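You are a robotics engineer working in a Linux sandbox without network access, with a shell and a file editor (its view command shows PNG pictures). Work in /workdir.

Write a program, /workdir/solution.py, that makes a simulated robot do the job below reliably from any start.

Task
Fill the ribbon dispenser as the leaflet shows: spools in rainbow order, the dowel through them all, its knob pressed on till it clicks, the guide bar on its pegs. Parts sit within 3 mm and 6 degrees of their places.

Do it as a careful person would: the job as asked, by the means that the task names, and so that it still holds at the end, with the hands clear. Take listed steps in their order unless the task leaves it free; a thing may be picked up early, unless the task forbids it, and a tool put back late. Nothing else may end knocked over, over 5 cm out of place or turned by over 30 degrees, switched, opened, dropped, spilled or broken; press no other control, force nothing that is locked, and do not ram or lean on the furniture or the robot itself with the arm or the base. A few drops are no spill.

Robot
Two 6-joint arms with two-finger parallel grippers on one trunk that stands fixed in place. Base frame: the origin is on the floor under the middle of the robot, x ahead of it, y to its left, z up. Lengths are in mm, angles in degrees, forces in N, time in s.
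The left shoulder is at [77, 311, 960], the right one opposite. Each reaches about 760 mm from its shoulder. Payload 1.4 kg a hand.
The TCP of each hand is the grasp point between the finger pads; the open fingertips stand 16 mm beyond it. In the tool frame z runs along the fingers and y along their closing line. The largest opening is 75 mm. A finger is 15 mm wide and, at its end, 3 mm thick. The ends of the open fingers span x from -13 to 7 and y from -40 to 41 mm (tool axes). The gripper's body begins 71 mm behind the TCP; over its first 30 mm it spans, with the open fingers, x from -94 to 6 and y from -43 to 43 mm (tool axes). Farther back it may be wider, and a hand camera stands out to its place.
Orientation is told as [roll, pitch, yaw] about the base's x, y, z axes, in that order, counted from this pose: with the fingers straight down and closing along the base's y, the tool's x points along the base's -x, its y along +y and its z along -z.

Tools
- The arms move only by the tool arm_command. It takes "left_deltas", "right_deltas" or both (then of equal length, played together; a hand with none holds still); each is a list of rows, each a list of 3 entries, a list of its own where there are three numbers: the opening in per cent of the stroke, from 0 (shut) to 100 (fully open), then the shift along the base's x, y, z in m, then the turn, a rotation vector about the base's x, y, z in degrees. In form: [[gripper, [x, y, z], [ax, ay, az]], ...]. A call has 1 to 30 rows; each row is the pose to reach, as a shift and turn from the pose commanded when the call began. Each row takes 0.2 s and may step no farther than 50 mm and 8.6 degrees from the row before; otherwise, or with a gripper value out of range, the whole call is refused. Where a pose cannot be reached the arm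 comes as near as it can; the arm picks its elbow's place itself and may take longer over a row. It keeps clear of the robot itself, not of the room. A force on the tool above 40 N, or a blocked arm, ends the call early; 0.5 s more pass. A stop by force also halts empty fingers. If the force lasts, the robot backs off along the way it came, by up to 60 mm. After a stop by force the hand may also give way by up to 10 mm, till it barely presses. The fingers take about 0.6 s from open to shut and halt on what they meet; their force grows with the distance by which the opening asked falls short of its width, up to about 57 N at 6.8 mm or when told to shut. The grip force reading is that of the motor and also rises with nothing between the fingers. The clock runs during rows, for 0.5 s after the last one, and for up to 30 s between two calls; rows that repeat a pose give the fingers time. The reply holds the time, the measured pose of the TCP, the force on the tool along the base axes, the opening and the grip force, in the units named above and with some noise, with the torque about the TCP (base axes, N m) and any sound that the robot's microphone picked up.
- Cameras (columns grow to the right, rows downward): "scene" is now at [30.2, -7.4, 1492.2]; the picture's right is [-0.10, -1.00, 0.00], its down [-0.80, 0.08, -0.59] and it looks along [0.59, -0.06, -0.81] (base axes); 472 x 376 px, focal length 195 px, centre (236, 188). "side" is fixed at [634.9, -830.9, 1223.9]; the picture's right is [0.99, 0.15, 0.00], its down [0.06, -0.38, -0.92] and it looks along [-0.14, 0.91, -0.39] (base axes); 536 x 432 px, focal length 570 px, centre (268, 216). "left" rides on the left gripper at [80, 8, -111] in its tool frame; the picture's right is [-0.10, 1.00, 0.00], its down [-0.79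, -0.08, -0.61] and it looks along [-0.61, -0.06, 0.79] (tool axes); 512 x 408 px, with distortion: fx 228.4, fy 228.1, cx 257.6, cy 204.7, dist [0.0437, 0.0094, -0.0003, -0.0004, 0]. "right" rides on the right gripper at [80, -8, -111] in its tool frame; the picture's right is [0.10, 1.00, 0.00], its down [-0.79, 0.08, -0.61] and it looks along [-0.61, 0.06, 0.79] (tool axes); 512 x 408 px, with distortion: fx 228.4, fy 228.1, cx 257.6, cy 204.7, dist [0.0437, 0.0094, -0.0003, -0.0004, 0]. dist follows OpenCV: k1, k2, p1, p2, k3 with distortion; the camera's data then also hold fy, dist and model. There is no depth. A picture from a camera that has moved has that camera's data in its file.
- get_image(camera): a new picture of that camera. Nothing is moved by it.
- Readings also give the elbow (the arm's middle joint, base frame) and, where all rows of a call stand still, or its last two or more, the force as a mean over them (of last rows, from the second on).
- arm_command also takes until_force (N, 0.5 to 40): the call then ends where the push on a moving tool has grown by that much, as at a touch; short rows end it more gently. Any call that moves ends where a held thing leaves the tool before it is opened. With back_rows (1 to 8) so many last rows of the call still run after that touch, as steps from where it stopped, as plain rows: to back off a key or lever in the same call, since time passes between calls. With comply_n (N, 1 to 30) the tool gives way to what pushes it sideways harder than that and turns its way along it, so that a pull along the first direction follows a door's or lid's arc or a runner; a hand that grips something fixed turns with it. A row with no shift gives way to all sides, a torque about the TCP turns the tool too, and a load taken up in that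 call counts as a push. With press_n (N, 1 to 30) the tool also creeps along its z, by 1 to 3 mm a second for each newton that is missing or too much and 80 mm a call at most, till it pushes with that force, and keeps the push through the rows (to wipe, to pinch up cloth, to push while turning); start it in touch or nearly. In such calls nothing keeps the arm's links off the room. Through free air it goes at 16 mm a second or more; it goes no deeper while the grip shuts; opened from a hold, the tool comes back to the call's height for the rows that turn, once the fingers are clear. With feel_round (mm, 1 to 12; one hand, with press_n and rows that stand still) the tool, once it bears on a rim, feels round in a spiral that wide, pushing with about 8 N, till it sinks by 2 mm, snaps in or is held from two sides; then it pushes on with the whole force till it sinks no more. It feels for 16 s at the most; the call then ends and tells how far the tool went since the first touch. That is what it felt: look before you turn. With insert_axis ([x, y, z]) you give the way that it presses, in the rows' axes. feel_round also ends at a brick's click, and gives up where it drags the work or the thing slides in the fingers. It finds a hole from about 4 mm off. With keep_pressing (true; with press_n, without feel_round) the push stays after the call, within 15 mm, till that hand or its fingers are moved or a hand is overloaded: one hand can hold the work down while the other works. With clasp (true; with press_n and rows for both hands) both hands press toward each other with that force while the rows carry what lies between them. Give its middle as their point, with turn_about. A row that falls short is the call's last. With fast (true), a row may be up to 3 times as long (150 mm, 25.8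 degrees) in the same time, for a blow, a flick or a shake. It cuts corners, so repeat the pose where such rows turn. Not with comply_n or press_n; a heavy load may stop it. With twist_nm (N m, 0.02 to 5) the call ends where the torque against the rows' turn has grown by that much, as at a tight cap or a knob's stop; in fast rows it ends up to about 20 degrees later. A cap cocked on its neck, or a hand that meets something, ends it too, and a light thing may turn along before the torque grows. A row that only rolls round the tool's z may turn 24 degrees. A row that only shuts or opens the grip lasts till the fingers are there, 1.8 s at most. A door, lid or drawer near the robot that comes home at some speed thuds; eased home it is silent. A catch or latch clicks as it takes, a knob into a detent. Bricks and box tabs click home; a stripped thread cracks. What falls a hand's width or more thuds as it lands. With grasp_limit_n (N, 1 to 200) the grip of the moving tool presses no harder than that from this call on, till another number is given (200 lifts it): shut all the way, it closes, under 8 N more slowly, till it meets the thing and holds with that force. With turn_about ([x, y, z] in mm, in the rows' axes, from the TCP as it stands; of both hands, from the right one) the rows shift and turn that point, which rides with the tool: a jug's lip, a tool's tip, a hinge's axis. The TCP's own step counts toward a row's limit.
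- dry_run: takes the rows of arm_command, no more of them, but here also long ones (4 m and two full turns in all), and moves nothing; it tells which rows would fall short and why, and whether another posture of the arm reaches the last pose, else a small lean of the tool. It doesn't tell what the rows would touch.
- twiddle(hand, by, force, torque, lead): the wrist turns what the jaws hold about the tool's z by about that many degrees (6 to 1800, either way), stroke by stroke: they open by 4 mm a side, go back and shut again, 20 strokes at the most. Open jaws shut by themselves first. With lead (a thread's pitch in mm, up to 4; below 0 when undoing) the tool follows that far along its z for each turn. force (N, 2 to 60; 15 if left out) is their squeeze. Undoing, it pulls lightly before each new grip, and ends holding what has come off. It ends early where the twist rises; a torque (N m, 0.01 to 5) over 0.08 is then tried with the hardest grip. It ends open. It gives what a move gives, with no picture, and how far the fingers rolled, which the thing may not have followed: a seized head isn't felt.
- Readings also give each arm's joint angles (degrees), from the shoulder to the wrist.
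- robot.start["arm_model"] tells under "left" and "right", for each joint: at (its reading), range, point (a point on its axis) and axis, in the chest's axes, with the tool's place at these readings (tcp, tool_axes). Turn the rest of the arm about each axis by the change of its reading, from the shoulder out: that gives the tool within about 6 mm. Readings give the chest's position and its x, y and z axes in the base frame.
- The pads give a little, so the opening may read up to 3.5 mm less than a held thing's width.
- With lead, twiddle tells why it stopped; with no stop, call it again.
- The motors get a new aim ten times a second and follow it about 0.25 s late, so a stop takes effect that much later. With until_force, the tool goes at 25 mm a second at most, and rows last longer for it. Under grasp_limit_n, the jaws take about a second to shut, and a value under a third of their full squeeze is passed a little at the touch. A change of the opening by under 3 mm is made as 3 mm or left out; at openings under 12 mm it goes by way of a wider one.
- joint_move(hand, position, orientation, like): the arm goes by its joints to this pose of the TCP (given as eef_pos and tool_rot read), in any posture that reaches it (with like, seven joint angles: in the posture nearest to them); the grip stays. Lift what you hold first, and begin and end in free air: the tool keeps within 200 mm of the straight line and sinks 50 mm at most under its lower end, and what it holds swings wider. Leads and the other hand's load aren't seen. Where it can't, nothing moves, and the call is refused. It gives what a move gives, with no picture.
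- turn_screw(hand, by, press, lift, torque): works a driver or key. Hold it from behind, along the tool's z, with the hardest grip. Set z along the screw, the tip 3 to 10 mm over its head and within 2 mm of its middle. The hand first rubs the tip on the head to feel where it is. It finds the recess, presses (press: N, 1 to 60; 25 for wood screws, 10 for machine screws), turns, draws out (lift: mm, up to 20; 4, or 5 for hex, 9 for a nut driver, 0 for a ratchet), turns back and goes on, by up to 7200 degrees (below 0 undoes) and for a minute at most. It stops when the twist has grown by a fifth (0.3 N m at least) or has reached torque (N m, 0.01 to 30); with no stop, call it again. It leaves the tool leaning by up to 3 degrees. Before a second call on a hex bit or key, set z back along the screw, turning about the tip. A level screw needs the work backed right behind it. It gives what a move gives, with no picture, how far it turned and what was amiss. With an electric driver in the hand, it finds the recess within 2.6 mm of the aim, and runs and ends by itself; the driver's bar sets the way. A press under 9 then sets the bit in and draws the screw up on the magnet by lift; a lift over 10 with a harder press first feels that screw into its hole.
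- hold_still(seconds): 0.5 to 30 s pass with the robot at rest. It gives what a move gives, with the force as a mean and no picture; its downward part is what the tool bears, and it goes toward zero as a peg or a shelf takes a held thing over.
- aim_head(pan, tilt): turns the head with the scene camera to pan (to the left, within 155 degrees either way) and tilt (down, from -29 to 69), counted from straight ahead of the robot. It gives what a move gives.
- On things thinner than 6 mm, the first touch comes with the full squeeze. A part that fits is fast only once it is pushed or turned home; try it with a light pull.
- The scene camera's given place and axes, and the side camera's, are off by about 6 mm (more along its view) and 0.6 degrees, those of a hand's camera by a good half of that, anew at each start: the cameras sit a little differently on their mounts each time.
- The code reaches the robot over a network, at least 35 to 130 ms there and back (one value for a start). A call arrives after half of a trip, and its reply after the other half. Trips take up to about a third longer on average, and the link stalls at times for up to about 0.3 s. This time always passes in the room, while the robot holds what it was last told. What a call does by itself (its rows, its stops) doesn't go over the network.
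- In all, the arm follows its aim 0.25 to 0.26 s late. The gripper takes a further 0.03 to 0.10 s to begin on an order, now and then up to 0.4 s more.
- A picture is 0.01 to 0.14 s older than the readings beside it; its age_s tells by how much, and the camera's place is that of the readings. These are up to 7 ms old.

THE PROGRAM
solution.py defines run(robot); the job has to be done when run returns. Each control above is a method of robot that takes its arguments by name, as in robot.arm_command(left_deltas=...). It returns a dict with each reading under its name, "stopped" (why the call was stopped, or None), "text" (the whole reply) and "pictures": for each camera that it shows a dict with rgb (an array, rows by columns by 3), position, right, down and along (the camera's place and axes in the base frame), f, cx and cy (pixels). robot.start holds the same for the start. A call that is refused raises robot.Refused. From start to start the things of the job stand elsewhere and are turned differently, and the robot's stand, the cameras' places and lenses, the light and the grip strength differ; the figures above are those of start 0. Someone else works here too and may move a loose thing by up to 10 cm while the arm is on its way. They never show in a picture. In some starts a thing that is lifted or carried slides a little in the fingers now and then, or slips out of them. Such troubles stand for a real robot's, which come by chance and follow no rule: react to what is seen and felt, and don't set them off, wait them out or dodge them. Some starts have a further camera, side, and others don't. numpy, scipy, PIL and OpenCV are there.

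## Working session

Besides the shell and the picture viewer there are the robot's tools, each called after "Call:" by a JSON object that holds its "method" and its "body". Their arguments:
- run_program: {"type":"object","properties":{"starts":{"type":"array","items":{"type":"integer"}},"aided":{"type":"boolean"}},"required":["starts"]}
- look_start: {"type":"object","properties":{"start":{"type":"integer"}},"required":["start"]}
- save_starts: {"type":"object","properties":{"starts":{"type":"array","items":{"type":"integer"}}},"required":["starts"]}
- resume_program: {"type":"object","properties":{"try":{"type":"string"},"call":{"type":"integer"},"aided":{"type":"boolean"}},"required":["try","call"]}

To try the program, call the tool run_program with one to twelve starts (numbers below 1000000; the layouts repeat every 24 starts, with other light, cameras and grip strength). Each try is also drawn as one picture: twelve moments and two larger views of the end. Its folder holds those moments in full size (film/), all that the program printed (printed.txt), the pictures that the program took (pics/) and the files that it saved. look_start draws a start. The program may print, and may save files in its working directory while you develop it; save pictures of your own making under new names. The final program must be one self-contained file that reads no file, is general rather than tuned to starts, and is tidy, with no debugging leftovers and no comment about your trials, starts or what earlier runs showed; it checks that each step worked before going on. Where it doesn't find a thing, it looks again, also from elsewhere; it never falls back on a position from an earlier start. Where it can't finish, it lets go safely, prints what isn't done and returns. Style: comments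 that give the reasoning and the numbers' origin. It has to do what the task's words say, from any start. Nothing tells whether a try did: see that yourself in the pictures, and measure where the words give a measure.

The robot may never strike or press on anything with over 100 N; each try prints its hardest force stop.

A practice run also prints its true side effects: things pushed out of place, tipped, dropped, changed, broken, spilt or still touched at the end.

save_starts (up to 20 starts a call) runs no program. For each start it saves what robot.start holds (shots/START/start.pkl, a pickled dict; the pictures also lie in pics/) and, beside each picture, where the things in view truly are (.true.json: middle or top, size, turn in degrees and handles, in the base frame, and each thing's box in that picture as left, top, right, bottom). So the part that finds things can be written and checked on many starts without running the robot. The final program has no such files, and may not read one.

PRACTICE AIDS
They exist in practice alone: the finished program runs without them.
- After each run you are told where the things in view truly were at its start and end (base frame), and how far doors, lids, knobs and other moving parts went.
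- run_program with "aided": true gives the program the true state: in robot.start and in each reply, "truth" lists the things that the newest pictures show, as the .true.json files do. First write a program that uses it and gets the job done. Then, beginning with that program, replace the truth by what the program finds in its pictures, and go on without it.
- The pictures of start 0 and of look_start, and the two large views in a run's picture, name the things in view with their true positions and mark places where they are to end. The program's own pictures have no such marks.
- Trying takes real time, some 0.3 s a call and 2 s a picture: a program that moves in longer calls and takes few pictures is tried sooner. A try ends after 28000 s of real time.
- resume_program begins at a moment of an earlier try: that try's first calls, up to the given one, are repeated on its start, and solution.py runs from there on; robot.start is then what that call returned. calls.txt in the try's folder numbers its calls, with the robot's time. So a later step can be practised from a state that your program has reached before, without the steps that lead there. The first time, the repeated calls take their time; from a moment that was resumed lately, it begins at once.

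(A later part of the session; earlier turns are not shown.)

```bash
cd /workdir; cat s/i_job.py
```

```text
# ------------------------------------------------------------------------------------------ job

STEPS = [*RAINBOW, 'dowel', 'knob', 'bar']
# How far the dowel is from home when its tip meets the near end plate, and when the shoulder behind
# the tip meets the near and the far one. The knob meets the tip 12 mm from home, the bar its pegs 10.7.
TIP_MEETS, SHOULDER_MEETS = 196, (184, 10)
SINK = 0.5  # the dowel's play in the end plates' holes


class Job(Hands):
    """The leaflet's steps."""

    def __init__(self, robot):
        super().__init__(robot)
        self.pressed_at = []  # the cradle's poses at which the knob has been tried

    def off_home(self, name):
        """How many mm and degrees a part is from its place in the cradle."""
        place = inv(HOMES[name]) @ self.world.between('cradle', name)
        tilt = angle(place[:3, 0] * (1 if name in ('dowel', 'knob') else np.sign(place[0, 0])), X)
        return norm(place[:3, 3]), max(tilt, angle(place[:3, 2], Z) if name == 'bar' else 0)

    def in_place(self, name):
        """A spool that isn't down in its slot lies on a divider, which is 19 mm higher. A bar that isn't
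        on its pegs lies 10 mm higher, or at least as far aside."""
        world = self.world
        if name != 'bar' and world.carrier('knob') == 'cradle':  # it locks the dowel and the spools in
            return True
        if name == 'knob' or name not in world.parts or world.misses[name] or world.carrier(name) in SIDE:
            return False
        if name == 'bar' and (world.between('cradle', name) - HOMES[name])[2, 3] > 2.5:
            return False
        return (np.array(self.off_home(name)) < {'spool': (6, 9), 'dowel': (2.5, 4), 'bar': (5, 4)}[kind(name)]).all()

    def seating(self, hand, turning=0):
        """The rating and the best of the load's like poses in the cradle, for the way in which it is held."""
        name, grasp = self.world.load(hand), self.planner.present_grasp(hand)
        ratings, seats = self.planner.settings(hand, name, grasp, [OTHER[hand]], 2, turning)
        return ratings[0], seats[0]

    def seat_for(self, hand, turning=0):
        rating, seat = self.seating(hand, turning)
        if rating == -np.inf:
            raise Failed(f'the {self.world.load(hand)} can not be put in as it is held')
        return seat

    def empty_hands(self, but=None):
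        """A dowel that is well into the cradle is left there."""
        for hand in SIDE:
            if self.world.load(hand) in (None, but):
                continue
            if self.world.load(hand) == 'dowel' and self.engagement(hand) > 120:
                self.leave_dowel(hand)
            else:
                self.set_down(hand)

    def pick(self, name, putters=tuple(SIDE)):
        """Gets a part into a hand that can put it in, by way of the table if need be. Returns the hand."""
        self.empty_hands(name)
        for _ in range(3):
            hand = self.world.carrier(name)
            if hand not in SIDE:
                hand = self.fetch(name, putters)
            if hand in putters and self.seating(hand)[0] > -np.inf:
                return hand
            self.set_down(hand, putters)
        raise Failed(f'no grasp serves to put the {name} in')

    def carrying(self, hand, place):
        """The tool's pose that brings its load to a pose in the cradle's frame."""
        return self.world.pose('cradle') @ place @ self.world.between(self.world.load(hand), hand)

    def doubt_in_cradle(self, name, point):
        """The covariance of a part's point along the cradle's axes."""
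        world, axes = self.world, self.world.between('cradle', name)[:3, :3]
        return axes @ world.doubt(lambda x: inv(world.pose('cradle', x)) @ world.pose(name, x) @ shift(point)) @ axes.T

    def least_sure(self, name, point):
        """The direction across the dowel's line, in the cradle's axes, along which a part's point is least sure."""
        return np.r_[0, np.linalg.eigh(self.doubt_in_cradle(name, point)[1:, 1:])[1][:, -1]]

    def watch(self, eye, name, point, on_part, on_cradle, busy, anew=False):
        """The idle hand looks at a fit, across the direction in which a point of the part is least sure, or
        anew, across its last line of sight. It stays where it is if that will do, and goes elsewhere if the
        picture tells nothing. Where it has no good view, the busy hand's own camera helps out."""
        world = self.world
        spreads, axes = np.linalg.eigh(self.doubt_in_cradle(name, point))
        axis, weight = axes[:, -1], np.clip(2 * np.sqrt(spreads[-1]) - 0.8, 0, 1.5)
        if anew:
            axis, weight = unit((apply(inv(world.pose('cradle')), world.camera(eye)[:3, 3]) - BORE) * [0, 1, 1]), 2.5
        axis = world.pose('cradle')[:3, :3] @ axis
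        groups = [apply(world.pose(name), on_part), apply(world.pose('cradle'), on_cradle)]
        for staying in (0.45, -0.5, -1):
            def liking(q, rays):
                way = norm(q - world.q[eye])
                return staying * (way < 1 + 20 * (staying < 0)) - way / 800 - weight * (rays @ axis) ** 2

            q, worth = self.viewpoint(eye, groups, 190, liking, busy)
            self.travel(eye, q)
            cameras = [eye, OTHER[eye]] if worth < 0.3 else [eye]
            seen = [self.study(self.rig.picture(hand), ('cradle', name)) for hand in cameras]
            if 'cradle' in set.union(*seen):
                return
        self.confirm('cradle', False)

    # The spools.

    def lay_spool(self, name):
        world, hand = self.world, self.pick(name)
        seat = self.seat_for(hand)
        # On the way down it keeps to the middle between the end plate and its neighbours.
        slot = seat[0, 3]
        walls = [-PLATE[0] - 11.1, PLATE[0] + 11.1] + [HOMES[spool][0, 3] for spool in RAINBOW if self.in_place(spool)]
        left, right = (min([34] + [side * (wall - slot) for wall in walls if side * (wall - slot) > 0])
                       for side in (-1, 1))
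        aside = (right - left) / 2

        def goal(x=aside, z=BORE[2] + 64):
            return self.carrying(hand, moved(seat, [x, 0, z - seat[2, 3]]))

        self.approach(hand, 'cradle', goal)
        seat = self.seat_for(hand, 0.01)  # now that the grip has been seen
        if norm(turn_of(inv(world.tool(hand)) @ goal())) > 20:
            self.come(hand, goal())
        self.slide(hand, goal(aside, BORE[2] + 25))
        self.look(hand, 'cradle', name)
        if abs(aside) > 1:
            self.slide(hand, goal(0, BORE[2] + 24))
        # Held up more than 13 mm short, it rides on a divider. Lower down it is in its slot, wedged by a
        # degree or two of tilt, and drops home when it is let go.
        for stroke in (5, 8, 0):
            self.slide(hand, goal(0, seat[2, 3]), 8, 30)
            height = world.between('cradle', name)[2, 3]
            if height < BORE[2] + 13:
                break
            if not stroke:
                raise Failed(f'the {name} spool did not go down into its slot')
            self.rub(hand, goal(0, height), 0 * X, -0.5 * Z, stroke * X, (0, 0))
        drop = (HOMES[name] - world.between('cradle', name))[2, 3]
        world.put(name, 'cradle', moved(world.pose(name), drop * Z), spread(2, 4))
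        world.nudge('cradle', 1, 0.5)
        self.release(hand, name, 7)

    # The dowel.

    def dowel_out(self):
        """How far the dowel still has to go."""
        return self.world.between('cradle', 'dowel')[0, 3] - HOMES['dowel'][0, 3]

    def pin_dowel(self):
        """The holes that the dowel has entered leave it only so much play."""
        world, out = self.world, self.dowel_out()
        for x, entered in zip((87, -87), SHOULDER_MEETS):
            def in_hole(state):
                dowel = inv(world.pose('cradle', state)) @ world.pose('dowel', state)
                return shift(-BORE) @ dowel @ shift((x - 102 - out) * X)

            if out < entered + 9:
                world.pin(in_hole, [1000] + [0.5 if out < entered - 2 else 1.2] * 2)

    def watch_dowel(self, hand, seat, to, anew=False):
        """Looks at the dowel from where the idle hand won't be in the way till it is `to` from home.
        Returns how far out it is."""
        world, out = self.world, self.dowel_out()
        outside = np.outer([1, 0.8, 0.4], -np.clip(out + 5, 14, 204) * X) + 5 * seat[2, :3]
        busy = [world.readings_for(hand, self.carrying(hand, moved(seat, at * X))) for at in (out, to)]
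        tops = [[87, 11, 68], [30, 11, 65], [-20, 11, 65]]
        self.watch(OTHER[hand], 'dowel', DOWEL_TIP * X * (out > TIP_MEETS - 3), outside, tops, busy, anew)
        self.pin_dowel()
        return self.dowel_out()

    def start_dowel(self, hand):
        """Puts the tip into the near end plate, where it has 1.5 mm of play all round. If a plain poke misses,
        the fit is looked at from elsewhere, and the tip feels for the hole with less than slides the cradle."""
        world, seat, tip = self.world, self.seat_for(hand), DOWEL_TIP * X

        def goal(out, up=0):
            return self.carrying(hand, moved(seat, [out, 0, up]))

        self.look(hand, 'dowel')
        self.come(hand, goal(230, 30))
        self.look(hand, 'dowel')
        self.watch_dowel(hand, seat, 200)
        for tried in range(4):
            self.slide(hand, goal(TIP_MEETS + 10), 12, 12)
            for looks in range(3):
                self.look(hand, 'dowel')
                self.watch_dowel(hand, seat, 170, tried > 0 and looks == 0)
                if np.trace(self.doubt_in_cradle('dowel', tip)[1:, 1:]) < 0.9 ** 2:
                    break
            self.slide(hand, goal(TIP_MEETS + 5), 4)
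            if tried:
                stroke = apply(turn(90 * (tried - 1) * X), 7 * self.least_sure('dowel', tip))
                self.rub(hand, goal(TIP_MEETS), tip, -0.5 * X, stroke, (0, 1.8, -1.8))
            else:
                self.trim(hand, goal(TIP_MEETS + 5), apply(world.between(hand, 'dowel'), [tip]), 1.5)
            self.slide(hand, goal(TIP_MEETS - 7), 3, 15)
            world.add_doubt('cradle', spread([3, 1.5, 0], [0, 0, 1.5]))
            if self.watch_dowel(hand, seat, 130) < TIP_MEETS - 3:
                return
            world.add_doubt('dowel', spread(0.5, 1))
        raise Failed('the tip did not find the hole')

    def work_in(self, hand, catch, centring):
        """Works the dowel's square shoulder past the edge that it meets at `catch`. The cradle slides at under 1 N,
        so a plain push would only shove it. A sway that dies away leaves the cradle in line with the dowel;
        then a slow nod under a light push finds the height."""
        before, grip = (catch + 2.5 - self.dowel_out()) * X, self.world.between('dowel', hand)[:3, 3]
        sways = [(2, row(before, (-1) ** i * sway * Z)) for i, sway in enumerate(np.arange(2.4, 0.7, -0.2))] * centring
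        nod = [(count, row(before - by * X, tilt * Y, -0.5 * X))
               for count, by, tilt in ((4, 2.5, -1.2), (11, 4, 1.2), (11, 5.5, -1.2), (3, 7, 0))]
        rows, start = course(row(), [(2, row(before)), *sways, (2, row(before)), *nod]), self.world.tool(hand)
        for part in np.split(rows, [-29]):
            self.feel(hand, start, grip, part)

    def push_dowel(self, hand, end):
        """Pushes it in by stages till it is `end` from home. After each stage a look tells whether the
        dowel went in or took the cradle along."""
        world, (near, far) = self.world, SHOULDER_MEETS
        seat = HOMES['dowel'] @ turn(twist_of(world.between('cradle', 'dowel'))[3] * X)
        stages = (near - 6, near), (125, None), (75, None), (26, None), (far + 5, None), (far - 6, far), (0, None)
        for to, catch in stages:
            to = max(to, end)
            for tried in itertools.count():
                before = self.dowel_out()
                if before < to + (4.5 if to else 1.5):
                    break
                if tried == (4 if catch else 2):
                    if self.engagement(hand) > 120:  # a new grip is free of the twist that may jam it
                        self.leave_dowel(hand)
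                    raise Failed(f'the dowel is stuck {before:.0f} mm short')
                if catch or tried:
                    self.work_in(hand, catch or before, bool(catch))
                else:
                    goal = self.carrying(hand, moved(seat, (to or -1) * X))
                    self.slide(hand, goal, min(2 + (before - to) / 8, 8), 15)
                world.add_doubt('cradle', spread([2 + (before - to) / 5, 1.5, 0], [0, 0, 1.5]))
                self.watch_dowel(hand, seat, max(to - 60, 0))

    def leave_dowel(self, hand):
        """Let go, it sinks by its play in the holes."""
        world, out = self.world, self.dowel_out()
        place = world.pose('cradle') @ moved(HOMES['dowel'], [out, 0, -SINK])
        world.put('dowel', 'cradle', place, spread([1.5, 0.3, 0.3], 0.15 if out < 9 else 1))
        self.let_go(hand, world.opening[hand] + 10)
        self.look(hand, 'dowel')

    def grip_dowel(self, hands, choices, push=0):
        """Grips the dowel that lies in the cradle, fit for a push, by the first choice that serves.
        A choice is some grasps and the motions that are to follow. Returns the hand."""
        world, force = self.world, -push * self.world.pose('cradle')[:3, 0]
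        for ease, (grasps, then) in itertools.product(EASES, choices):
            options = []
            for hand in hands:
                ignore = [] if push else [OTHER[hand]]
                ratings, poses = self.planner.takings(hand, 'dowel', grasps, ignore, then, force, ease)
                ratings = ratings - grasps.costs
                options.append((ratings.max(), hand, poses[ratings.argmax()]))
            rating, hand, grasp = max(options, key=lambda option: option[0])
            if rating > -np.inf:
                break
        else:
            self.inspect('dowel')  # it may lie otherwise than is thought
            raise Failed('no grasp for the dowel in the cradle')
        if not push:
            self.park(OTHER[hand])
        self.close_on(hand, 'dowel', grasps.width, grasp, ease)
        self.hold(hand, 'dowel')
        world.nudge('cradle', 1.5, 1.5)
        self.look(hand, 'cradle')
        self.pin_dowel()
        return hand

    def thread_dowel(self, name):
        """Goes on from wherever the dowel is. Where the fingers that brought it would meet the end plate,
        it is left sticking out, and the next round takes it by its head, or else nearer to that."""
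        world, hand = self.world, self.world.carrier(name)
        if hand == 'cradle':
            self.empty_hands()
            self.locate(name)
            gains = [(grasps, self.dowel_out() - self.planner.shortfall(grasps).min()) for grasps in GRASPS[name]]
            hand = self.grip_dowel(SIDE, [(grasps, [(shift(-gain * world.pose('cradle')[:3, 0]), [])])
                                          for grasps, gain in gains if grasps is HEAD or gain > 20])
        elif hand not in SIDE or not self.engagement(hand) or self.dowel_out() > TIP_MEETS - 3:
            hand = self.pick(name)
            self.start_dowel(hand)
        short = self.planner.shortfall(self.planner.present_grasp(hand))[0]
        self.push_dowel(hand, max(short, 26) if short > 3 else 0)
        self.leave_dowel(hand)

    # The cradle.

    def slide_cradle(self, target):
        """Slides it over the table to a pose, by an end plate."""
        world = self.world
        self.empty_hands()
        way = line(world.pose('cradle'), target, 8)
        if self.planner.bar_in_way(way):
            self.set_down(self.fetch('bar', SIDE), SIDE, way)
        for ease in EASES:
            rating, hand, grasp = self.planner.sliding(target, (), ease)
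            if rating > -np.inf:
                break
        else:
            raise Failed('no grasp for the cradle')
        self.park(OTHER[hand])
        self.close_on(hand, 'cradle', PLATES.width, grasp, ease)
        world.nudge('cradle', 2, 1.5)
        self.look(hand, 'cradle')
        held = world.between('cradle', hand)
        try:
            # The joints trail by 7 mm under the drag; the hand then goes back to where the cradle has got to.
            path = self.path_through(hand, line(world.pose('cradle'), target, 20) @ held)
            self.go(hand, paced(hand, path, 8, 2.5), 30)
            self.rig.relax(hand)
        finally:
            T = world.tool(hand) @ inv(held)
            flat = turn(turn_of(T) * Z, [*T[:2, 3], TABLE_Z])
            world.put('cradle', 'table', flat, spread([3, 3, 0.05], [0.02, 0.02, 3]))
            self.room.admit('cradle')
            self.look(hand, 'cradle')
            self.let_go(hand, STROKE)
        self.confirm('cradle', self.inspect('cradle'))

    # The knob.

    def knob_out(self, hand):
        """How far the knob still has to go; more than 4 mm aside, it has slipped past the tip.
        Each hand sees how its part stands to the cradle."""
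        self.look(hand, 'knob', 'cradle')
        self.look(OTHER[hand], 'cradle')
        off = self.world.between('dowel', 'knob')[:3, 3] + 204 * X
        return abs(off[0]) + 2 * max(norm(off[1:]) - 4, 0)

    def squeeze(self, hand, force):
        """Both hands push toward each other and ease off again. That takes one call, since an arm that still
        presses hard at a call's end counts as blocked."""
        count, push = int(force / 2) + 2, row(push=force * X)
        self.feel_through(hand, self.world.tool(hand), 10 * X, [(count, push), (2, push), (count // 2 + 1, row())])

    def clicked(self):
        return 'snap' in self.rig.heard or 'click' in self.rig.heard

    def slip_knob_on(self, hand, goal):
        """Once on the tip the knob goes to within 7 mm of home under 3 N and a wobble; off it, it stays 12 mm out."""
        world, phases = self.world, np.arange(16) * np.pi / 4
        wobble = course(row(3 * X, push=1.5 * X), [(16, row(6 * X, push=3 * X)), (3, row(6 * X))])
        wobble[:16, 4:6] = np.linspace(3, 1, 16)[:, None] * np.c_[np.cos(phases), np.sin(phases)]
        for aside in (0, 0, 2.5, -2.5, 4.5, -4.5):
            self.slide(hand, goal(18), 4, 15)
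            self.look(hand, 'knob', 'cradle')
            self.pin_dowel()
            touching = goal(12, 0, aside)
            self.hook(hand, touching, 10 * X, 1.2 * X, -Z)
            self.feel(hand, touching, 10 * X, wobble)
            world.nudge('cradle', 1, 0.5)
            if self.knob_out(hand) < 8.5:
                return
            world.nudge('knob', 1, 2)
        raise Failed('the knob did not find the tip')

    def press_knob(self, name):
        """One hand holds the dowel's head, which would else slide out, and the other presses."""
        world = self.world
        hand, place = self.planner.pressing(self.pressed_at)
        self.pressed_at.append(place)
        if not np.allclose(place, world.pose('cradle')):
            self.slide_cradle(place)
        if self.dowel_out() > 3.5:
            self.fit('dowel')
        other, seat = OTHER[hand], self.seat_for(self.pick(name, [hand]))

        def goal(out, up=0, aside=0):
            return self.carrying(hand, moved(seat, [-out, aside, up - SINK]))

        self.approach(hand, 'cradle', lambda: goal(40, 25))
        self.slide(hand, goal(26))
        self.look(hand, name)
        for _ in range(3):
            on_knob, on_cradle = [12 * X, 7 * X + 11 * seat[2, :3]], [[-102, 11, 41], [-87, 11, 68], [-30, 11, 65]]
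            self.watch(other, name, 10 * X, on_knob, on_cradle, [])
            if (doubt := np.sqrt(np.trace(self.doubt_in_cradle(name, 10 * X)))) < 0.7:
                break
        if doubt > 2:
            raise Failed('it can not be seen how the knob is held')
        self.grip_dowel([other], [(HEAD, [])], PRESS)
        try:
            self.look(hand, name)
            self.rig.heard = ''
            self.slip_knob_on(hand, goal)
            for force in (PRESS, 1.25 * PRESS, 1.5 * PRESS):
                if not self.clicked():
                    self.squeeze(hand, force)
            if not self.clicked() and self.knob_out(hand) > 3:
                raise Failed('the knob does not go home')
            world.put(name, 'cradle', world.pose('cradle') @ HOMES[name], spread(1.5, 2))
            self.let_go(hand, 32)
        finally:
            self.withdraw(hand)
            world.nudge('cradle', 2, 1)
            self.look(other, 'cradle')
            self.leave_dowel(other)

    # The bar.

    def hang_bar(self, hand, touching):
        """Its top tilts away from the spools. A rocking that dies away then works both holes down."""
        rocking = [(2, row(-(3 + i / 2) * Z, (-1) ** i * (1 - i / 10) * np.array([3, 0.7, 0.7]), -1.5 * Z))
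                   for i in range(8)]
        self.hook(hand, touching, -10 * Z, -1.2 * Z, Y)
        self.feel(hand, touching, -10 * Z, course(row(2 * (Y - Z), push=-1.5 * Z), rocking + [(3, row(-6 * Z))]))

    def set_bar(self, name):
        world, hand = self.world, self.pick(name)
        seat, holes = self.seat_for(hand), np.array([[-70, 0, 0], [70, 0, 0]])

        def goal(up, aside=0):
            return self.carrying(hand, moved(seat, [aside, 0, up]))

        def height():
            on_bar, on_cradle = [[x, 0, 10] for x in (-80, -50, 50, 80)], [[x, 11, 68] for x in (-87, 0, 87)]
            self.watch(OTHER[hand], name, holes[0], on_bar, on_cradle, [world.readings_for(hand, goal(0))])
            return (world.between('cradle', name) - HOMES[name])[2, 3]

        self.approach(hand, 'cradle', lambda: goal(60))
        self.slide(hand, goal(16))
        for _ in range(3):
            self.look(hand, name)
            height()
            if np.trace(self.doubt_in_cradle(name, holes[0])) < 0.6 ** 2:
                break
        for aside in (0, 0, 2.5, -2.5, 4, -4):
            self.slide(hand, goal(15), 3, 15)
            self.look(hand, name)
            self.hang_bar(hand, goal(10.7, aside))
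            world.nudge('cradle', 2, 1)
            self.look(hand, name)
            if height() < 8:
                break
        else:
            raise Failed('the bar did not find its pegs')
        self.slide(hand, goal(-2), 2, 15)
        world.put(name, 'cradle', world.pose(name), spread(1.5, 2))
        world.nudge('cradle', 2, 1)
        self.release(hand, name, 9)

    # The whole.

    def stand_back(self):
        for hand in [*SIDE] * 2:
            with contextlib.suppress(*SETBACKS):
                if not self.world.load(hand):
                    self.park(hand)

    def persist(self, what, step, done, rounds=8):
        """Repeats a step till it has worked. Each round starts from what is known then, and from the third on
        with the empty hands out of the way. A grip that has failed twice is given up for a new one."""
        for tried in range(rounds):
            if done():
                return
            if tried > 1:
                self.stand_back()
            try:
                self.locate('cradle')
                if tried and tried % 2 == 0:
                    self.empty_hands()
                step()
            except SETBACKS as why:
                print(f'{what}: {why}')
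        if not done():
            raise Failed(f'{what}: given up')

    def fit(self, name):
        ways = {'spool': self.lay_spool, 'dowel': self.thread_dowel, 'knob': self.press_knob, 'bar': self.set_bar}

        def step():
            self.locate(name)
            if not self.in_place(name):
                ways[kind(name)](name)

        self.persist(name, step, lambda: self.in_place(name))
        if name in RAINBOW:
            self.world.put(name, 'cradle', self.world.pose('cradle') @ HOMES[name], spread([0.6, 0.3, 0.3], 1.5))

    def review(self, names):
        """Looks at the parts till each has been seen or missed."""
        while names:
            if not self.inspect(names[len(names) // 2]):
                self.world.misses[names[len(names) // 2]] = 1
            names = [name for name in names if name not in self.seen and not self.world.misses[name]]

    def begin(self):
        for picture in list(self.rig.pictures.values()):
            self.study(picture)
        self.persist('the parts', lambda: self.search(list(SHAPES)), lambda: all(map(self.world.knows, SHAPES)))

    def fill(self):
        """The dowel will lock the spools in, so they are looked over once more when all six are laid."""
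        for name in RAINBOW:
            self.fit(name)
        with contextlib.suppress(*SETBACKS):
            self.review(RAINBOW)
        for name in RAINBOW:
            self.fit(name)

    def close(self):
        stood = self.world.pose('cradle')
        self.fit('dowel')
        self.fit('knob')
        try:  # to well within the 50 mm and 30 degrees that a thing may end from its place
            self.persist('moving the cradle back', lambda: self.slide_cradle(stood),
                         lambda: alike(stood, self.world.pose('cradle'), 35, 20), 3)
        except Failed as why:
            print(why)
        self.fit('bar')

    def retire(self):
        """Puts down what is still held and takes both hands away."""
        for _ in range(2):
            with contextlib.suppress(*SETBACKS):
                self.empty_hands()
        for hand in SIDE:
            with contextlib.suppress(*SETBACKS):
                if self.world.load(hand):
                    self.lower(hand)
        self.stand_back()

    def report(self):
        undone = [name for name in STEPS if not self.in_place(name)]
        if 'knob' not in undone and not self.clicked():
            undone.append('knob (it is on, but no click was heard)')
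        print('Not done: ' + ', '.join(undone) if undone else 'The dispenser is filled.')
```

```bash
cd /workdir; cat s/h_hands.py
```

```text
# ---------------------------------------------------------------------------------------- hands

# Places on the table within the arms' reach, for keeping track of a search.
SPOTS = np.array([(x, y, TABLE_Z + 20.0) for x in range(0, 800, 30) for y in range(-600, 900, 30)
                  if x > 170 or abs(y) > 450])
# The way out of the cradle for each kind of part, and how far along it the part is free.
EXITS = {'spool': (Z, 58), 'dowel': (X, 202), 'knob': (-X, 15), 'bar': (Z, 13)}


def course(start, legs):
    """Rows on straight legs. A leg is its number of rows and the values at its end."""
    ends = [np.array(end, float) for _, end in [(0, start), *legs]]
    return np.concatenate([np.linspace(a, b, rows + 1)[1:] for (rows, _), a, b in zip(legs, ends, ends[1:])])


def row(by=0 * Z, spin=0 * Z, push=0 * Z):
    return np.hstack([by, spin, push])


class Hands:
    """Moving, looking, gripping and letting go."""

    def __init__(self, robot):
        self.rig = Rig(robot)
        self.world = self.rig.world
        self.room = Room(self.world)
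        self.planner = Planner(self.room)
        self.unseen = np.ones(len(SPOTS))
        self.seen = set()  # the parts that the last picture showed

    # Moving.

    def check_grips(self):
        for hand in SIDE:
            if (load := self.world.load(hand)) and self.world.opening[hand] < 3:
                self.world.lose(load)
                raise Failed(f'the {load} slipped out of the {hand} hand')

    def go(self, hand, path, give=7.0):
        """Follows a path. The arm yields some 5 mm for each newton, so if it comes to rest
        more than `give` mm short, it has met something."""
        give += 12 * (self.rig.adrift[hand] == 3)
        for rows in (path, path[-1:]):
            stopped = self.rig.follow(hand, rows)
            self.check_grips()
            if stopped:
                raise Failed(f'the {hand} hand was stopped ({stopped})')
            short = norm((tool_at(hand, path[-1]) - tool_at(hand, self.world.q[hand]))[:3, 3])
            if short < give:
                return
        self.rig.relax(hand)
        raise Failed(f'the {hand} hand was held up {short:.0f} mm short')

    def path_through(self, hand, poses):
        """The readings for poses that begin at the present one. The joints' slack follows their way."""
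        way = self.world.way[hand]
        last = self.rig.ways(hand, self.world.readings_for(hand, poses, way))[-1]
        path = self.world.readings_for(hand, poses, np.linspace(way, last, len(poses)))
        if leeway(path).min() < min(leeway(path[0]), 0) - 1:
            raise Failed(f'the {hand} hand is at the end of its reach')
        return path

    def slide(self, hand, T, step=12.0, give=7.0):
        """Straight to a pose, by so many mm a row."""
        self.go(hand, paced(hand, self.path_through(hand, line(self.world.tool(hand), T, 12)), step, step / 3), give)

    def engagement(self, hand):
        """How deep the hand's load is in the cradle, on the dowel or on the pegs; 0 if it is free."""
        name = self.world.load(hand)
        if not name:
            return 0
        (axis, free), off = EXITS[kind(name)], (self.world.between('cradle', name) - HOMES[name])[:3, 3]
        return max(free - off @ axis, 0) if norm(np.cross(off, axis)) < 20 else 0

    def free_hands(self):
        return [hand for hand in SIDE if not self.engagement(hand)]

    def withdraw(self, hand):
        """Takes the load back the way it came."""
        world, depth = self.world, self.engagement(hand)
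        if depth:
            axis = world.pose('cradle')[:3, :3] @ EXITS[kind(world.load(hand))][0]
            self.slide(hand, moved(world.tool(hand), (depth + 10) * axis), 6, 15)

    def travel(self, hand, q):
        if np.abs(q - self.world.q[hand]).max() > 1.5:
            self.withdraw(hand)
            self.go(hand, self.room.route(hand, q), 12)
            # Near the stretch, or twice its friction's band off its aim, the arm may still be swinging.
            if q[2] < 50 or np.abs(q - self.world.q[hand])[:3].max() > 0.8:
                self.rig.rest([hand])

    def come(self, hand, T):
        """To a pose, by whatever way is free."""
        q = self.world.readings_for(hand, T)
        if leeway(q) < -1:
            raise Failed(f'the {hand} hand is at the end of its reach')
        self.travel(hand, q)

    def park(self, hand):
        self.travel(hand, PARKED[hand])

    def trim(self, hand, T, points, within):
        """Brings points of the tool's frame to where the pose T puts them, to within so many mm.
        Where a shake makes it worse, the hand touches something."""
        world, bias, before = self.world, 0, np.inf
        for _ in range(5):
            off = norm(apply(world.tool(hand), points) - apply(T, points)).max()
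            if off < within or off > max(before, 2 * within):
                return
            q = world.readings_for(hand, T)
            self.rig.shake(hand, q + bias)
            bias, before = np.clip(bias + 0.5 * (q - world.q[hand]), -0.3, 0.3), off

    def feel(self, hand, zero, point, rows):
        """Moves the load in touch with the work. A row is a shift from the tool's pose `zero`, a turn about a point
        of the load, and that point's push, all in the cradle's axes. A hand that holds the dowel pushes against it."""
        world, other, axes = self.world, OTHER[hand], self.world.pose('cradle')[:3, :3]
        point, rows = apply(world.between(hand, world.load(hand)), point), rows[[*range(len(rows)), -1]]
        frame, forces = pose(axes, apply(zero, point)), rows[:, 6:] @ axes.T
        pushes = {hand: (self.path_through(hand, frame @ twist(rows[:, :6]) @ inv(frame) @ zero), point, forces)}
        if world.load(other) == 'dowel':
            pushes[other] = np.tile(world.q[other], (len(rows), 1)), world.between(other, 'dowel')[:3, 3], -forces
        self.rig.press(pushes)
        self.check_grips()

    def feel_through(self, hand, zero, point, legs):
        """The same on straight legs from where the hand is."""
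        here = (self.world.tool(hand) - zero)[:3, 3] @ self.world.pose('cradle')[:3, :3]
        self.feel(hand, zero, point, course(row(here), legs))

    def rub(self, hand, touching, point, push, stroke, asides):
        """Draws a point of the load to and fro over a hole under a light push, each stroke so many mm aside.
        At the tool's pose `touching` it would just enter."""
        side = unit(np.cross(push, stroke))
        ends = [end * (-1) ** i * stroke + aside * side for i, aside in enumerate(asides) for end in (-1, 1)]
        legs = [(count, row(end, push=push)) for count, end in zip([4, 6, 1, 6, 1, 6], ends)]
        self.feel_through(hand, touching, point, legs + [(3, row(push=push))])

    def hook(self, hand, touching, point, push, drag):
        """Puts the load's hole over a pin that it fits closely. Tilted, the hole's rim is drawn onto the pin,
        catches there and centres itself from up to 3 mm aside; then the load is set straight.
        The friction on the pin is about as great as the push, and has to be pulled against."""
        world, ahead = self.world, unit(push)
        frame = pose(world.pose('cradle')[:3, :3], apply(touching @ world.between(hand, world.load(hand)), point))
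        tilts = np.outer([15, 12, 9, 6], np.cross(ahead, drag))
        room = leeway(world.readings_for(hand, frame @ turn(tilts, -4 * ahead) @ inv(frame) @ touching))
        tilt = tilts[np.argmax(np.minimum(room, 2))]
        poised, landed = row(-4 * ahead - 3.5 * drag, tilt), row(-3.5 * drag, tilt, push)
        caught = row(ahead + 4 * drag, tilt, push + drag)
        straight = row(2 * ahead + 2 * drag, push=1.25 * push + 0.3 * drag)
        legs = [(5, poised), (4, landed), (1, landed), (9, caught), (2, caught), (7, straight)]
        self.feel_through(hand, touching, point, legs)

    # Looking.

    def study(self, picture, wanted=()):
        world = self.world
        self.seen = seen = world.study(picture, wanted)
        if sum(world.carrier(name) == 'cradle' for name in seen) > 2:  # the spools in it tell where it is
            seen.add('cradle')
            world.misses['cradle'] = 0
        if 'cradle' in seen and world.carrier('dowel') == 'cradle':  # and it tells where the hidden dowel is
            seen.add('dowel')
        for name in seen:
            if world.carrier(name) == 'table':
                self.room.admit(name)
        spots = apply(inv(world.camera(picture.hand)), SPOTS)
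        self.unseen *= 1 - 0.7 * (picture.sees(spots) & (norm(spots) < 550))
        return seen

    def look(self, hand, *wanted):
        """Takes a picture, and tells whether it shows all that is wanted."""
        return set(wanted) <= self.study(self.rig.picture(hand), wanted)

    def in_view(self, hand, q, points):
        """For each posture and point: is the point in the clear part of the picture, and how far is it?"""
        sights = apply(inv(self.world.tool(hand, q=q)), points) - LENS[hand][:3, 3]
        slopes = sights[..., :2] / np.maximum(sights[..., 2:], 1)
        return (slopes[..., 0] < 0) & (slopes[..., 0] > -0.62) & (np.abs(slopes[..., 1]) < 0.9), norm(sights)

    def search(self, names):
        """Looks over the table till the parts are found: first around where they were, or near the others.
        Every second look follows up a glimpse, if there is one, from nearer by."""
        world = self.world
        self.unseen[:] = np.maximum(self.unseen, 0.5 * any(name in world.parts for name in names))

        def around(places, mm):
            return np.exp(-0.5 * (norm(SPOTS[:, None, :2] - np.array(places)[:, :2]).min(1) / mm) ** 2)

        for looks in range(16):
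            missing = [name for name in names if not world.knows(name)]
            if not missing:
                return
            lost = [name for name in missing if name in world.parts]
            glimpses = [world.glimpses.pop(name) for name in missing if name in world.glimpses and looks % 2]
            if glimpses:
                self.survey(around(glimpses, 25) + 1e-9, 240, 320, missing if looks > 7 else lost)
            else:
                hints = [world.pose(name)[:3, 3] for name in lost or world.parts] or [(450, 100)]
                weights = self.unseen ** 2 * (around(hints, 70 + 15 * looks if lost else 170) + 0.002)
                self.survey(weights, 260, 420, missing if looks > 7 else lost)
        missing = [name for name in names if not world.knows(name)]
        if missing:
            raise Failed('not found: ' + ', '.join(missing))

    def survey(self, weights, near, far, wanted):
        """Takes the picture that shows most of the weighted spots from so many mm away."""
        world, options = self.world, []
        targets = world.random.choice(SPOTS, 4, p=weights / weights.sum())
        for hand, target in itertools.product(self.free_hands(), targets):
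            q = self.room.views(hand, target, near, far)
            q = q[self.room.clearance_at(hand, q) > 25] if len(q) else q
            if len(q):
                T = world.tool(hand, q=q)
                clear, distance = self.in_view(hand, q, SPOTS)
                # Steep views part the spools of a row best. The unknown is kept 110 mm below the gripper.
                steep = np.clip((T[:, 2, 3:] - TABLE_Z + 100) / distance - 0.45, 0, 0.35)
                centres, radii = self.room.balls(T, STROKE, self.room.held(hand))
                high = (centres[..., 2] - radii).min(1) > TABLE_Z + 110
                gain = (clear * (distance < 1.25 * far) * steep) @ weights * high
                gain *= (0.4 if world.load(hand) else 1) / (1 + norm(q - world.q[hand]) / 300)
                options.append((gain.max(), hand, q[gain.argmax()]))
        gain, hand, q = max(options, key=lambda option: option[0], default=(0, None, None))
        if gain > 0:
            self.travel(hand, q)
            self.look(hand, *wanted)

    def viewpoint(self, hand, groups, near, liking, busy=()):
        """The posture with the freest sight of some groups of points, and its worth, to which liking(q, rays)
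        adds. It keeps clear of the other arm's coming postures, `busy`."""
        world, other, points = self.world, OTHER[hand], np.vstack(groups)
        rooms = [self.room] + [self.room.supposing(other, posture) for posture in busy]
        scene = {name: entry for name, entry in world.scene().items() if name != hand}

        def best_of(q, count):
            eyes = apply(world.tool(hand, q=q), LENS[hand][:3, 3])
            clear, distance = self.in_view(hand, q, points)
            for i, point in enumerate(points):
                rays, arm = unit(eyes - point), arm_balls(other, world.q[other]) - point
                reach = np.clip(rays @ arm.T, 0, distance[:, i, None])
                clear[:, i] &= cast(point + 4 * rays.mean(0), rays, scene)[0] > distance[:, i] - 10
                clear[:, i] &= norm(reach[..., None] * rays[:, None] - arm).min(1) > ARM_RADIUS
            ends = np.cumsum([len(group) for group in groups[:-1]], dtype=int)
            shares = [group.mean(1) for group in np.split(clear, ends, 1)]
            # From under 35 degrees the parts stand against things that have no model, not against the mat.
            rays = unit(points.mean(0) - eyes)
            worth = np.mean(shares, 0) + 0.5 * np.min(shares, 0) - np.abs(distance.mean(1) - near) / 500
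            worth += liking(q, rays) - 5 * np.maximum(rays[:, 2] + 0.57, 0) - 0.3 * np.maximum(3 - leeway(q), 0)
            rated = np.full(len(q), -np.inf)  # clearance is slow to reckon, so only for those that may still win
            for some in np.array_split(np.argsort(-worth), len(q) // 60 + 1):
                if worth[some[0]] > rated.max():
                    lacks = [np.maximum(24 - room.clearance_at(hand, q[some]), 0) for room in rooms]
                    rated[some] = worth[some] - 0.1 * sum(lacks)
            order = np.argsort(-rated)[:count]
            return q[order], rated[order]

        views = self.room.views(hand, points.mean(0), near - 30, near + 170)
        q, worth = best_of(np.vstack([world.q[hand], PARKED[hand], views]), 8)
        for degrees in (8, 4):
            q, worth = best_of(np.vstack([q, q.repeat(40, 0) + world.random.normal(0, degrees, (40 * len(q), 6))]), 5)
        return q[0], worth[0]

    def inspect(self, name, hand=None, like=None, way=0.4 * Z):
        """Looks closely at a part, if possible from a posture like the given one, and along a direction
        whose length tells how much that matters. Returns the hand that saw it, if one did."""
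        world, options = self.world, []
        points = np.array([world.pose(name)[:3, 3]]) + (45 * Z if name == 'cradle' else 0)
        for hand in [hand] if hand else self.free_hands():
            near = world.q[hand] if like is None else like
            q, worth = self.viewpoint(hand, [points], 220, lambda q, rays: np.abs(rays @ way) - norm(q - near) / 200)
            options.append((worth - 0.4 * bool(world.load(hand)), hand, q))
        _, hand, q = max(options, key=lambda option: option[0])
        self.travel(hand, q)
        return self.look(hand, name) and hand

    def examine_knob(self):
        """The knob's outline is much the same however it lies. So it is looked at from above and,
        unless it plainly stands on its hole, from two sides."""
        world, scores = self.world, 0.1 * (np.arange(len(KNOB_LIES)) == 0)
        for way in (Z, X, Y):
            hand = self.inspect('knob', way=4 * way)
            self.confirm('knob', hand)
            worlds, fits = zip(*(world.try_knob(self.rig.pictures[hand], lie) for lie in KNOB_LIES))
            scores = scores + fits
            world.become(worlds[scores.argmax()])
            if scores[0] > scores[1:].max() + 0.2:
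                return

    def examine_bar(self):
        """A look from the side tells which way the labels of a fallen bar face."""
        hand = self.inspect('bar', way=4 * np.cross(Z, self.world.pose('bar')[:3, 0]))
        self.confirm('bar', hand and self.world.discover(self.rig.pictures[hand], 'bar', range(len(LIES['bar']))))

    def locate(self, name):
        """Makes sure of a part that was missed: by a closer look, or else by a search."""
        world = self.world
        if world.misses[name] == 1 and world.carrier(name) not in SIDE and not self.inspect(name):
            world.lose(name)
        self.search([name])

    def approach(self, hand, name, goal):
        """To the pose goal(), which depends on a part, and a look at that part. If the arm's errors there are
        still unsure by over 4 mm, it first looks from further off."""
        world, planned = self.world, goal()
        q = world.readings_for(hand, planned)
        if np.trace(world.doubt(lambda x: inv(world.tool(hand, x, q)) @ world.pose(name, x))) > 4 ** 2:
            self.confirm(name, self.inspect(name, hand, q))
            self.expect(name, planned, goal(), 40, 20)
        self.come(hand, goal())
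        self.confirm(name, self.look(hand, name))

    def confirm(self, name, seen):
        if not seen:
            self.world.misses[name] += 1
            raise Failed(f'the {name} was not seen where it was expected')

    @staticmethod
    def expect(name, planned, found, mm, degrees):
        if not alike(planned, found, mm, degrees):
            raise Failed(f'the {name} lies otherwise than planned')

    # Gripping.

    def close_on(self, hand, name, width, grasp, ease):
        """Grips a part; `grasp` is the tool's pose in the part's frame, planned with this ease."""
        world, rig = self.world, self.rig

        def goal(back=50):
            return world.pose(name) @ grasp @ shift(-back * Z)

        def gap(opening):
            poses = np.array([goal(back) for back in (0, 20, 50)])
            return self.room.clearance(hand, poses, opening, None, [name], 6.0).min()

        openings = [min(width + extra, STROKE) for extra in (22, 16, 12, 9, 6)]
        rig.grip[hand] = max(openings, key=lambda opening: min(gap(opening), (opening - width) / 2))
        self.approach(hand, name, goal)
        try:
            for back in (22, 0):
                self.expect(name, world.tool(hand), goal(back + 25), 15, 10)
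                if gap(width + 6) < -3 - ease:
                    raise Failed(f'the fingers have no room at the {name}')
                self.slide(hand, goal(back))
                if back:
                    self.look(hand, name)
            self.trim(hand, goal(0), np.zeros((1, 3)), 3)
            if abs(rig.set_grip(hand, 0) - width + 1.5) > 3.5:
                raise Failed(f'the fingers shut to {world.opening[hand]:.0f} mm on the {name}')
        except Failed:
            world.nudge(name, 5, 8)
            self.let_go(hand, rig.grip[hand] or width + 8)
            raise

    def hold(self, hand, name):
        """From now on the part rides on the hand. The pads have centred it and turned it parallel to them."""
        world = self.world
        place = world.between(hand, name)
        if name == 'bar':
            face = place[:3, np.abs(place[1, :3]).argmax()]
            across = np.cross(face, Y) * np.sign(face[1])
        else:
            across = np.cross(place[:3, 0], place[:3, 0] * [1, 0, 1])
        pinch = apply(place, (inv(place)[:3, 3] @ X) * X)
        place = shift(pinch * [1, 0, 1]) @ turn(np.degrees(across)) @ shift(-pinch) @ place
        from_pinch = np.vstack([lever(place[:3, 3] - pinch * [1, 0, 1]), np.eye(6)[3:]])
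        covariance = from_pinch @ spread([1.5, 0.3, 1.5], [0.6, 2, 0.6]) @ from_pinch.T
        world.put(name, hand, world.tool(hand) @ place, along(place, covariance))

    def get_clear(self, hand, first):
        """Moves by a short first leg, which frees the hand, and then on by 33 mm: in the same direction
        if there is room and reach for that, else up and aside."""
        world, start = self.world, self.world.tool(hand)
        free = moved(start, first)
        onward = [33 * unit(first), 33 * Z, *(33 * Z + 30 * turns(Z, range(0, 360, 45))[:, :3, 0])]

        def ease(way):
            q = world.readings_for(hand, way[4:])
            return min(self.room.clearance_at(hand, q).min(), leeway(q).min(), 2)

        way = max((np.vstack([line(start, free, 3), line(free, moved(free, by), 8)]) for by in onward), key=ease)
        self.go(hand, paced(hand, self.path_through(hand, way), 12, 4), 9)

    def let_go(self, hand, opening):
        self.rig.set_grip(hand, opening)
        self.get_clear(hand, -15 * self.world.tool(hand)[:3, 2])

    def release(self, hand, name, wider):
        """Lets a part go by opening so many mm, and makes sure that it is there: from elsewhere if it is hidden."""
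        self.let_go(hand, self.world.opening[hand] + wider)
        self.confirm(name, self.look(hand, name) or self.inspect(name))

    def fetch(self, name, putters):
        """Takes a part, if possible so that one of the putters can put it in. Returns the hand."""
        self.locate(name)
        if name == 'knob':
            self.examine_knob()
        elif name == 'bar' and self.world.pose(name)[2, 2] < 0.9:
            self.examine_bar()
        for ease in EASES:
            rating, hand, width, grasp = self.planner.best_grasp(name, putters, ease)
            if rating > -np.inf:
                break
        else:
            self.world.misses[name] = 1
            raise Failed(f'no grasp for the {name}')
        self.park(OTHER[hand])
        self.close_on(hand, name, width, grasp, ease)
        self.hold(hand, name)
        self.get_clear(hand, 12 * Z)
        return hand

    def set_down(self, hand, putters=tuple(SIDE), berths=()):
        """Puts the load down for a while."""
        world, name = self.world, self.world.load(hand)
        self.withdraw(hand)
        self.look(hand, name)
        place = self.planner.resting_place(hand, putters, berths)

        def goal(up):
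            return moved(self.planner.letting_go(hand, place), up * Z)

        if OTHER[hand] in self.free_hands():
            self.park(OTHER[hand])
        self.come(hand, goal(45))
        self.look(hand, name)
        self.slide(hand, goal(12))
        self.slide(hand, goal(-1), 4, 12)
        aside, tilt = (world.pose(name) - place)[:3, 3] * [1, 1, 0], 1 if name in BEDS else 0.2
        world.put(name, 'table', moved(place, aside), along(place, spread([3, 3, 0.5], [tilt, tilt, 4])))
        self.release(hand, name, 8)

    def lower(self, hand):
        """Where no good place for the load is found, it is let go on whatever lies below it."""
        world, name = self.world, self.world.load(hand)
        if not self.engagement(hand):
            height = apply(world.pose(name), SHAPES[name].corners)[:, 2].min() - TABLE_Z
            with contextlib.suppress(Failed):
                self.slide(hand, moved(world.tool(hand), -height * Z), 8)
        world.lose(name)
        self.let_go(hand, world.opening[hand] + 8)
```

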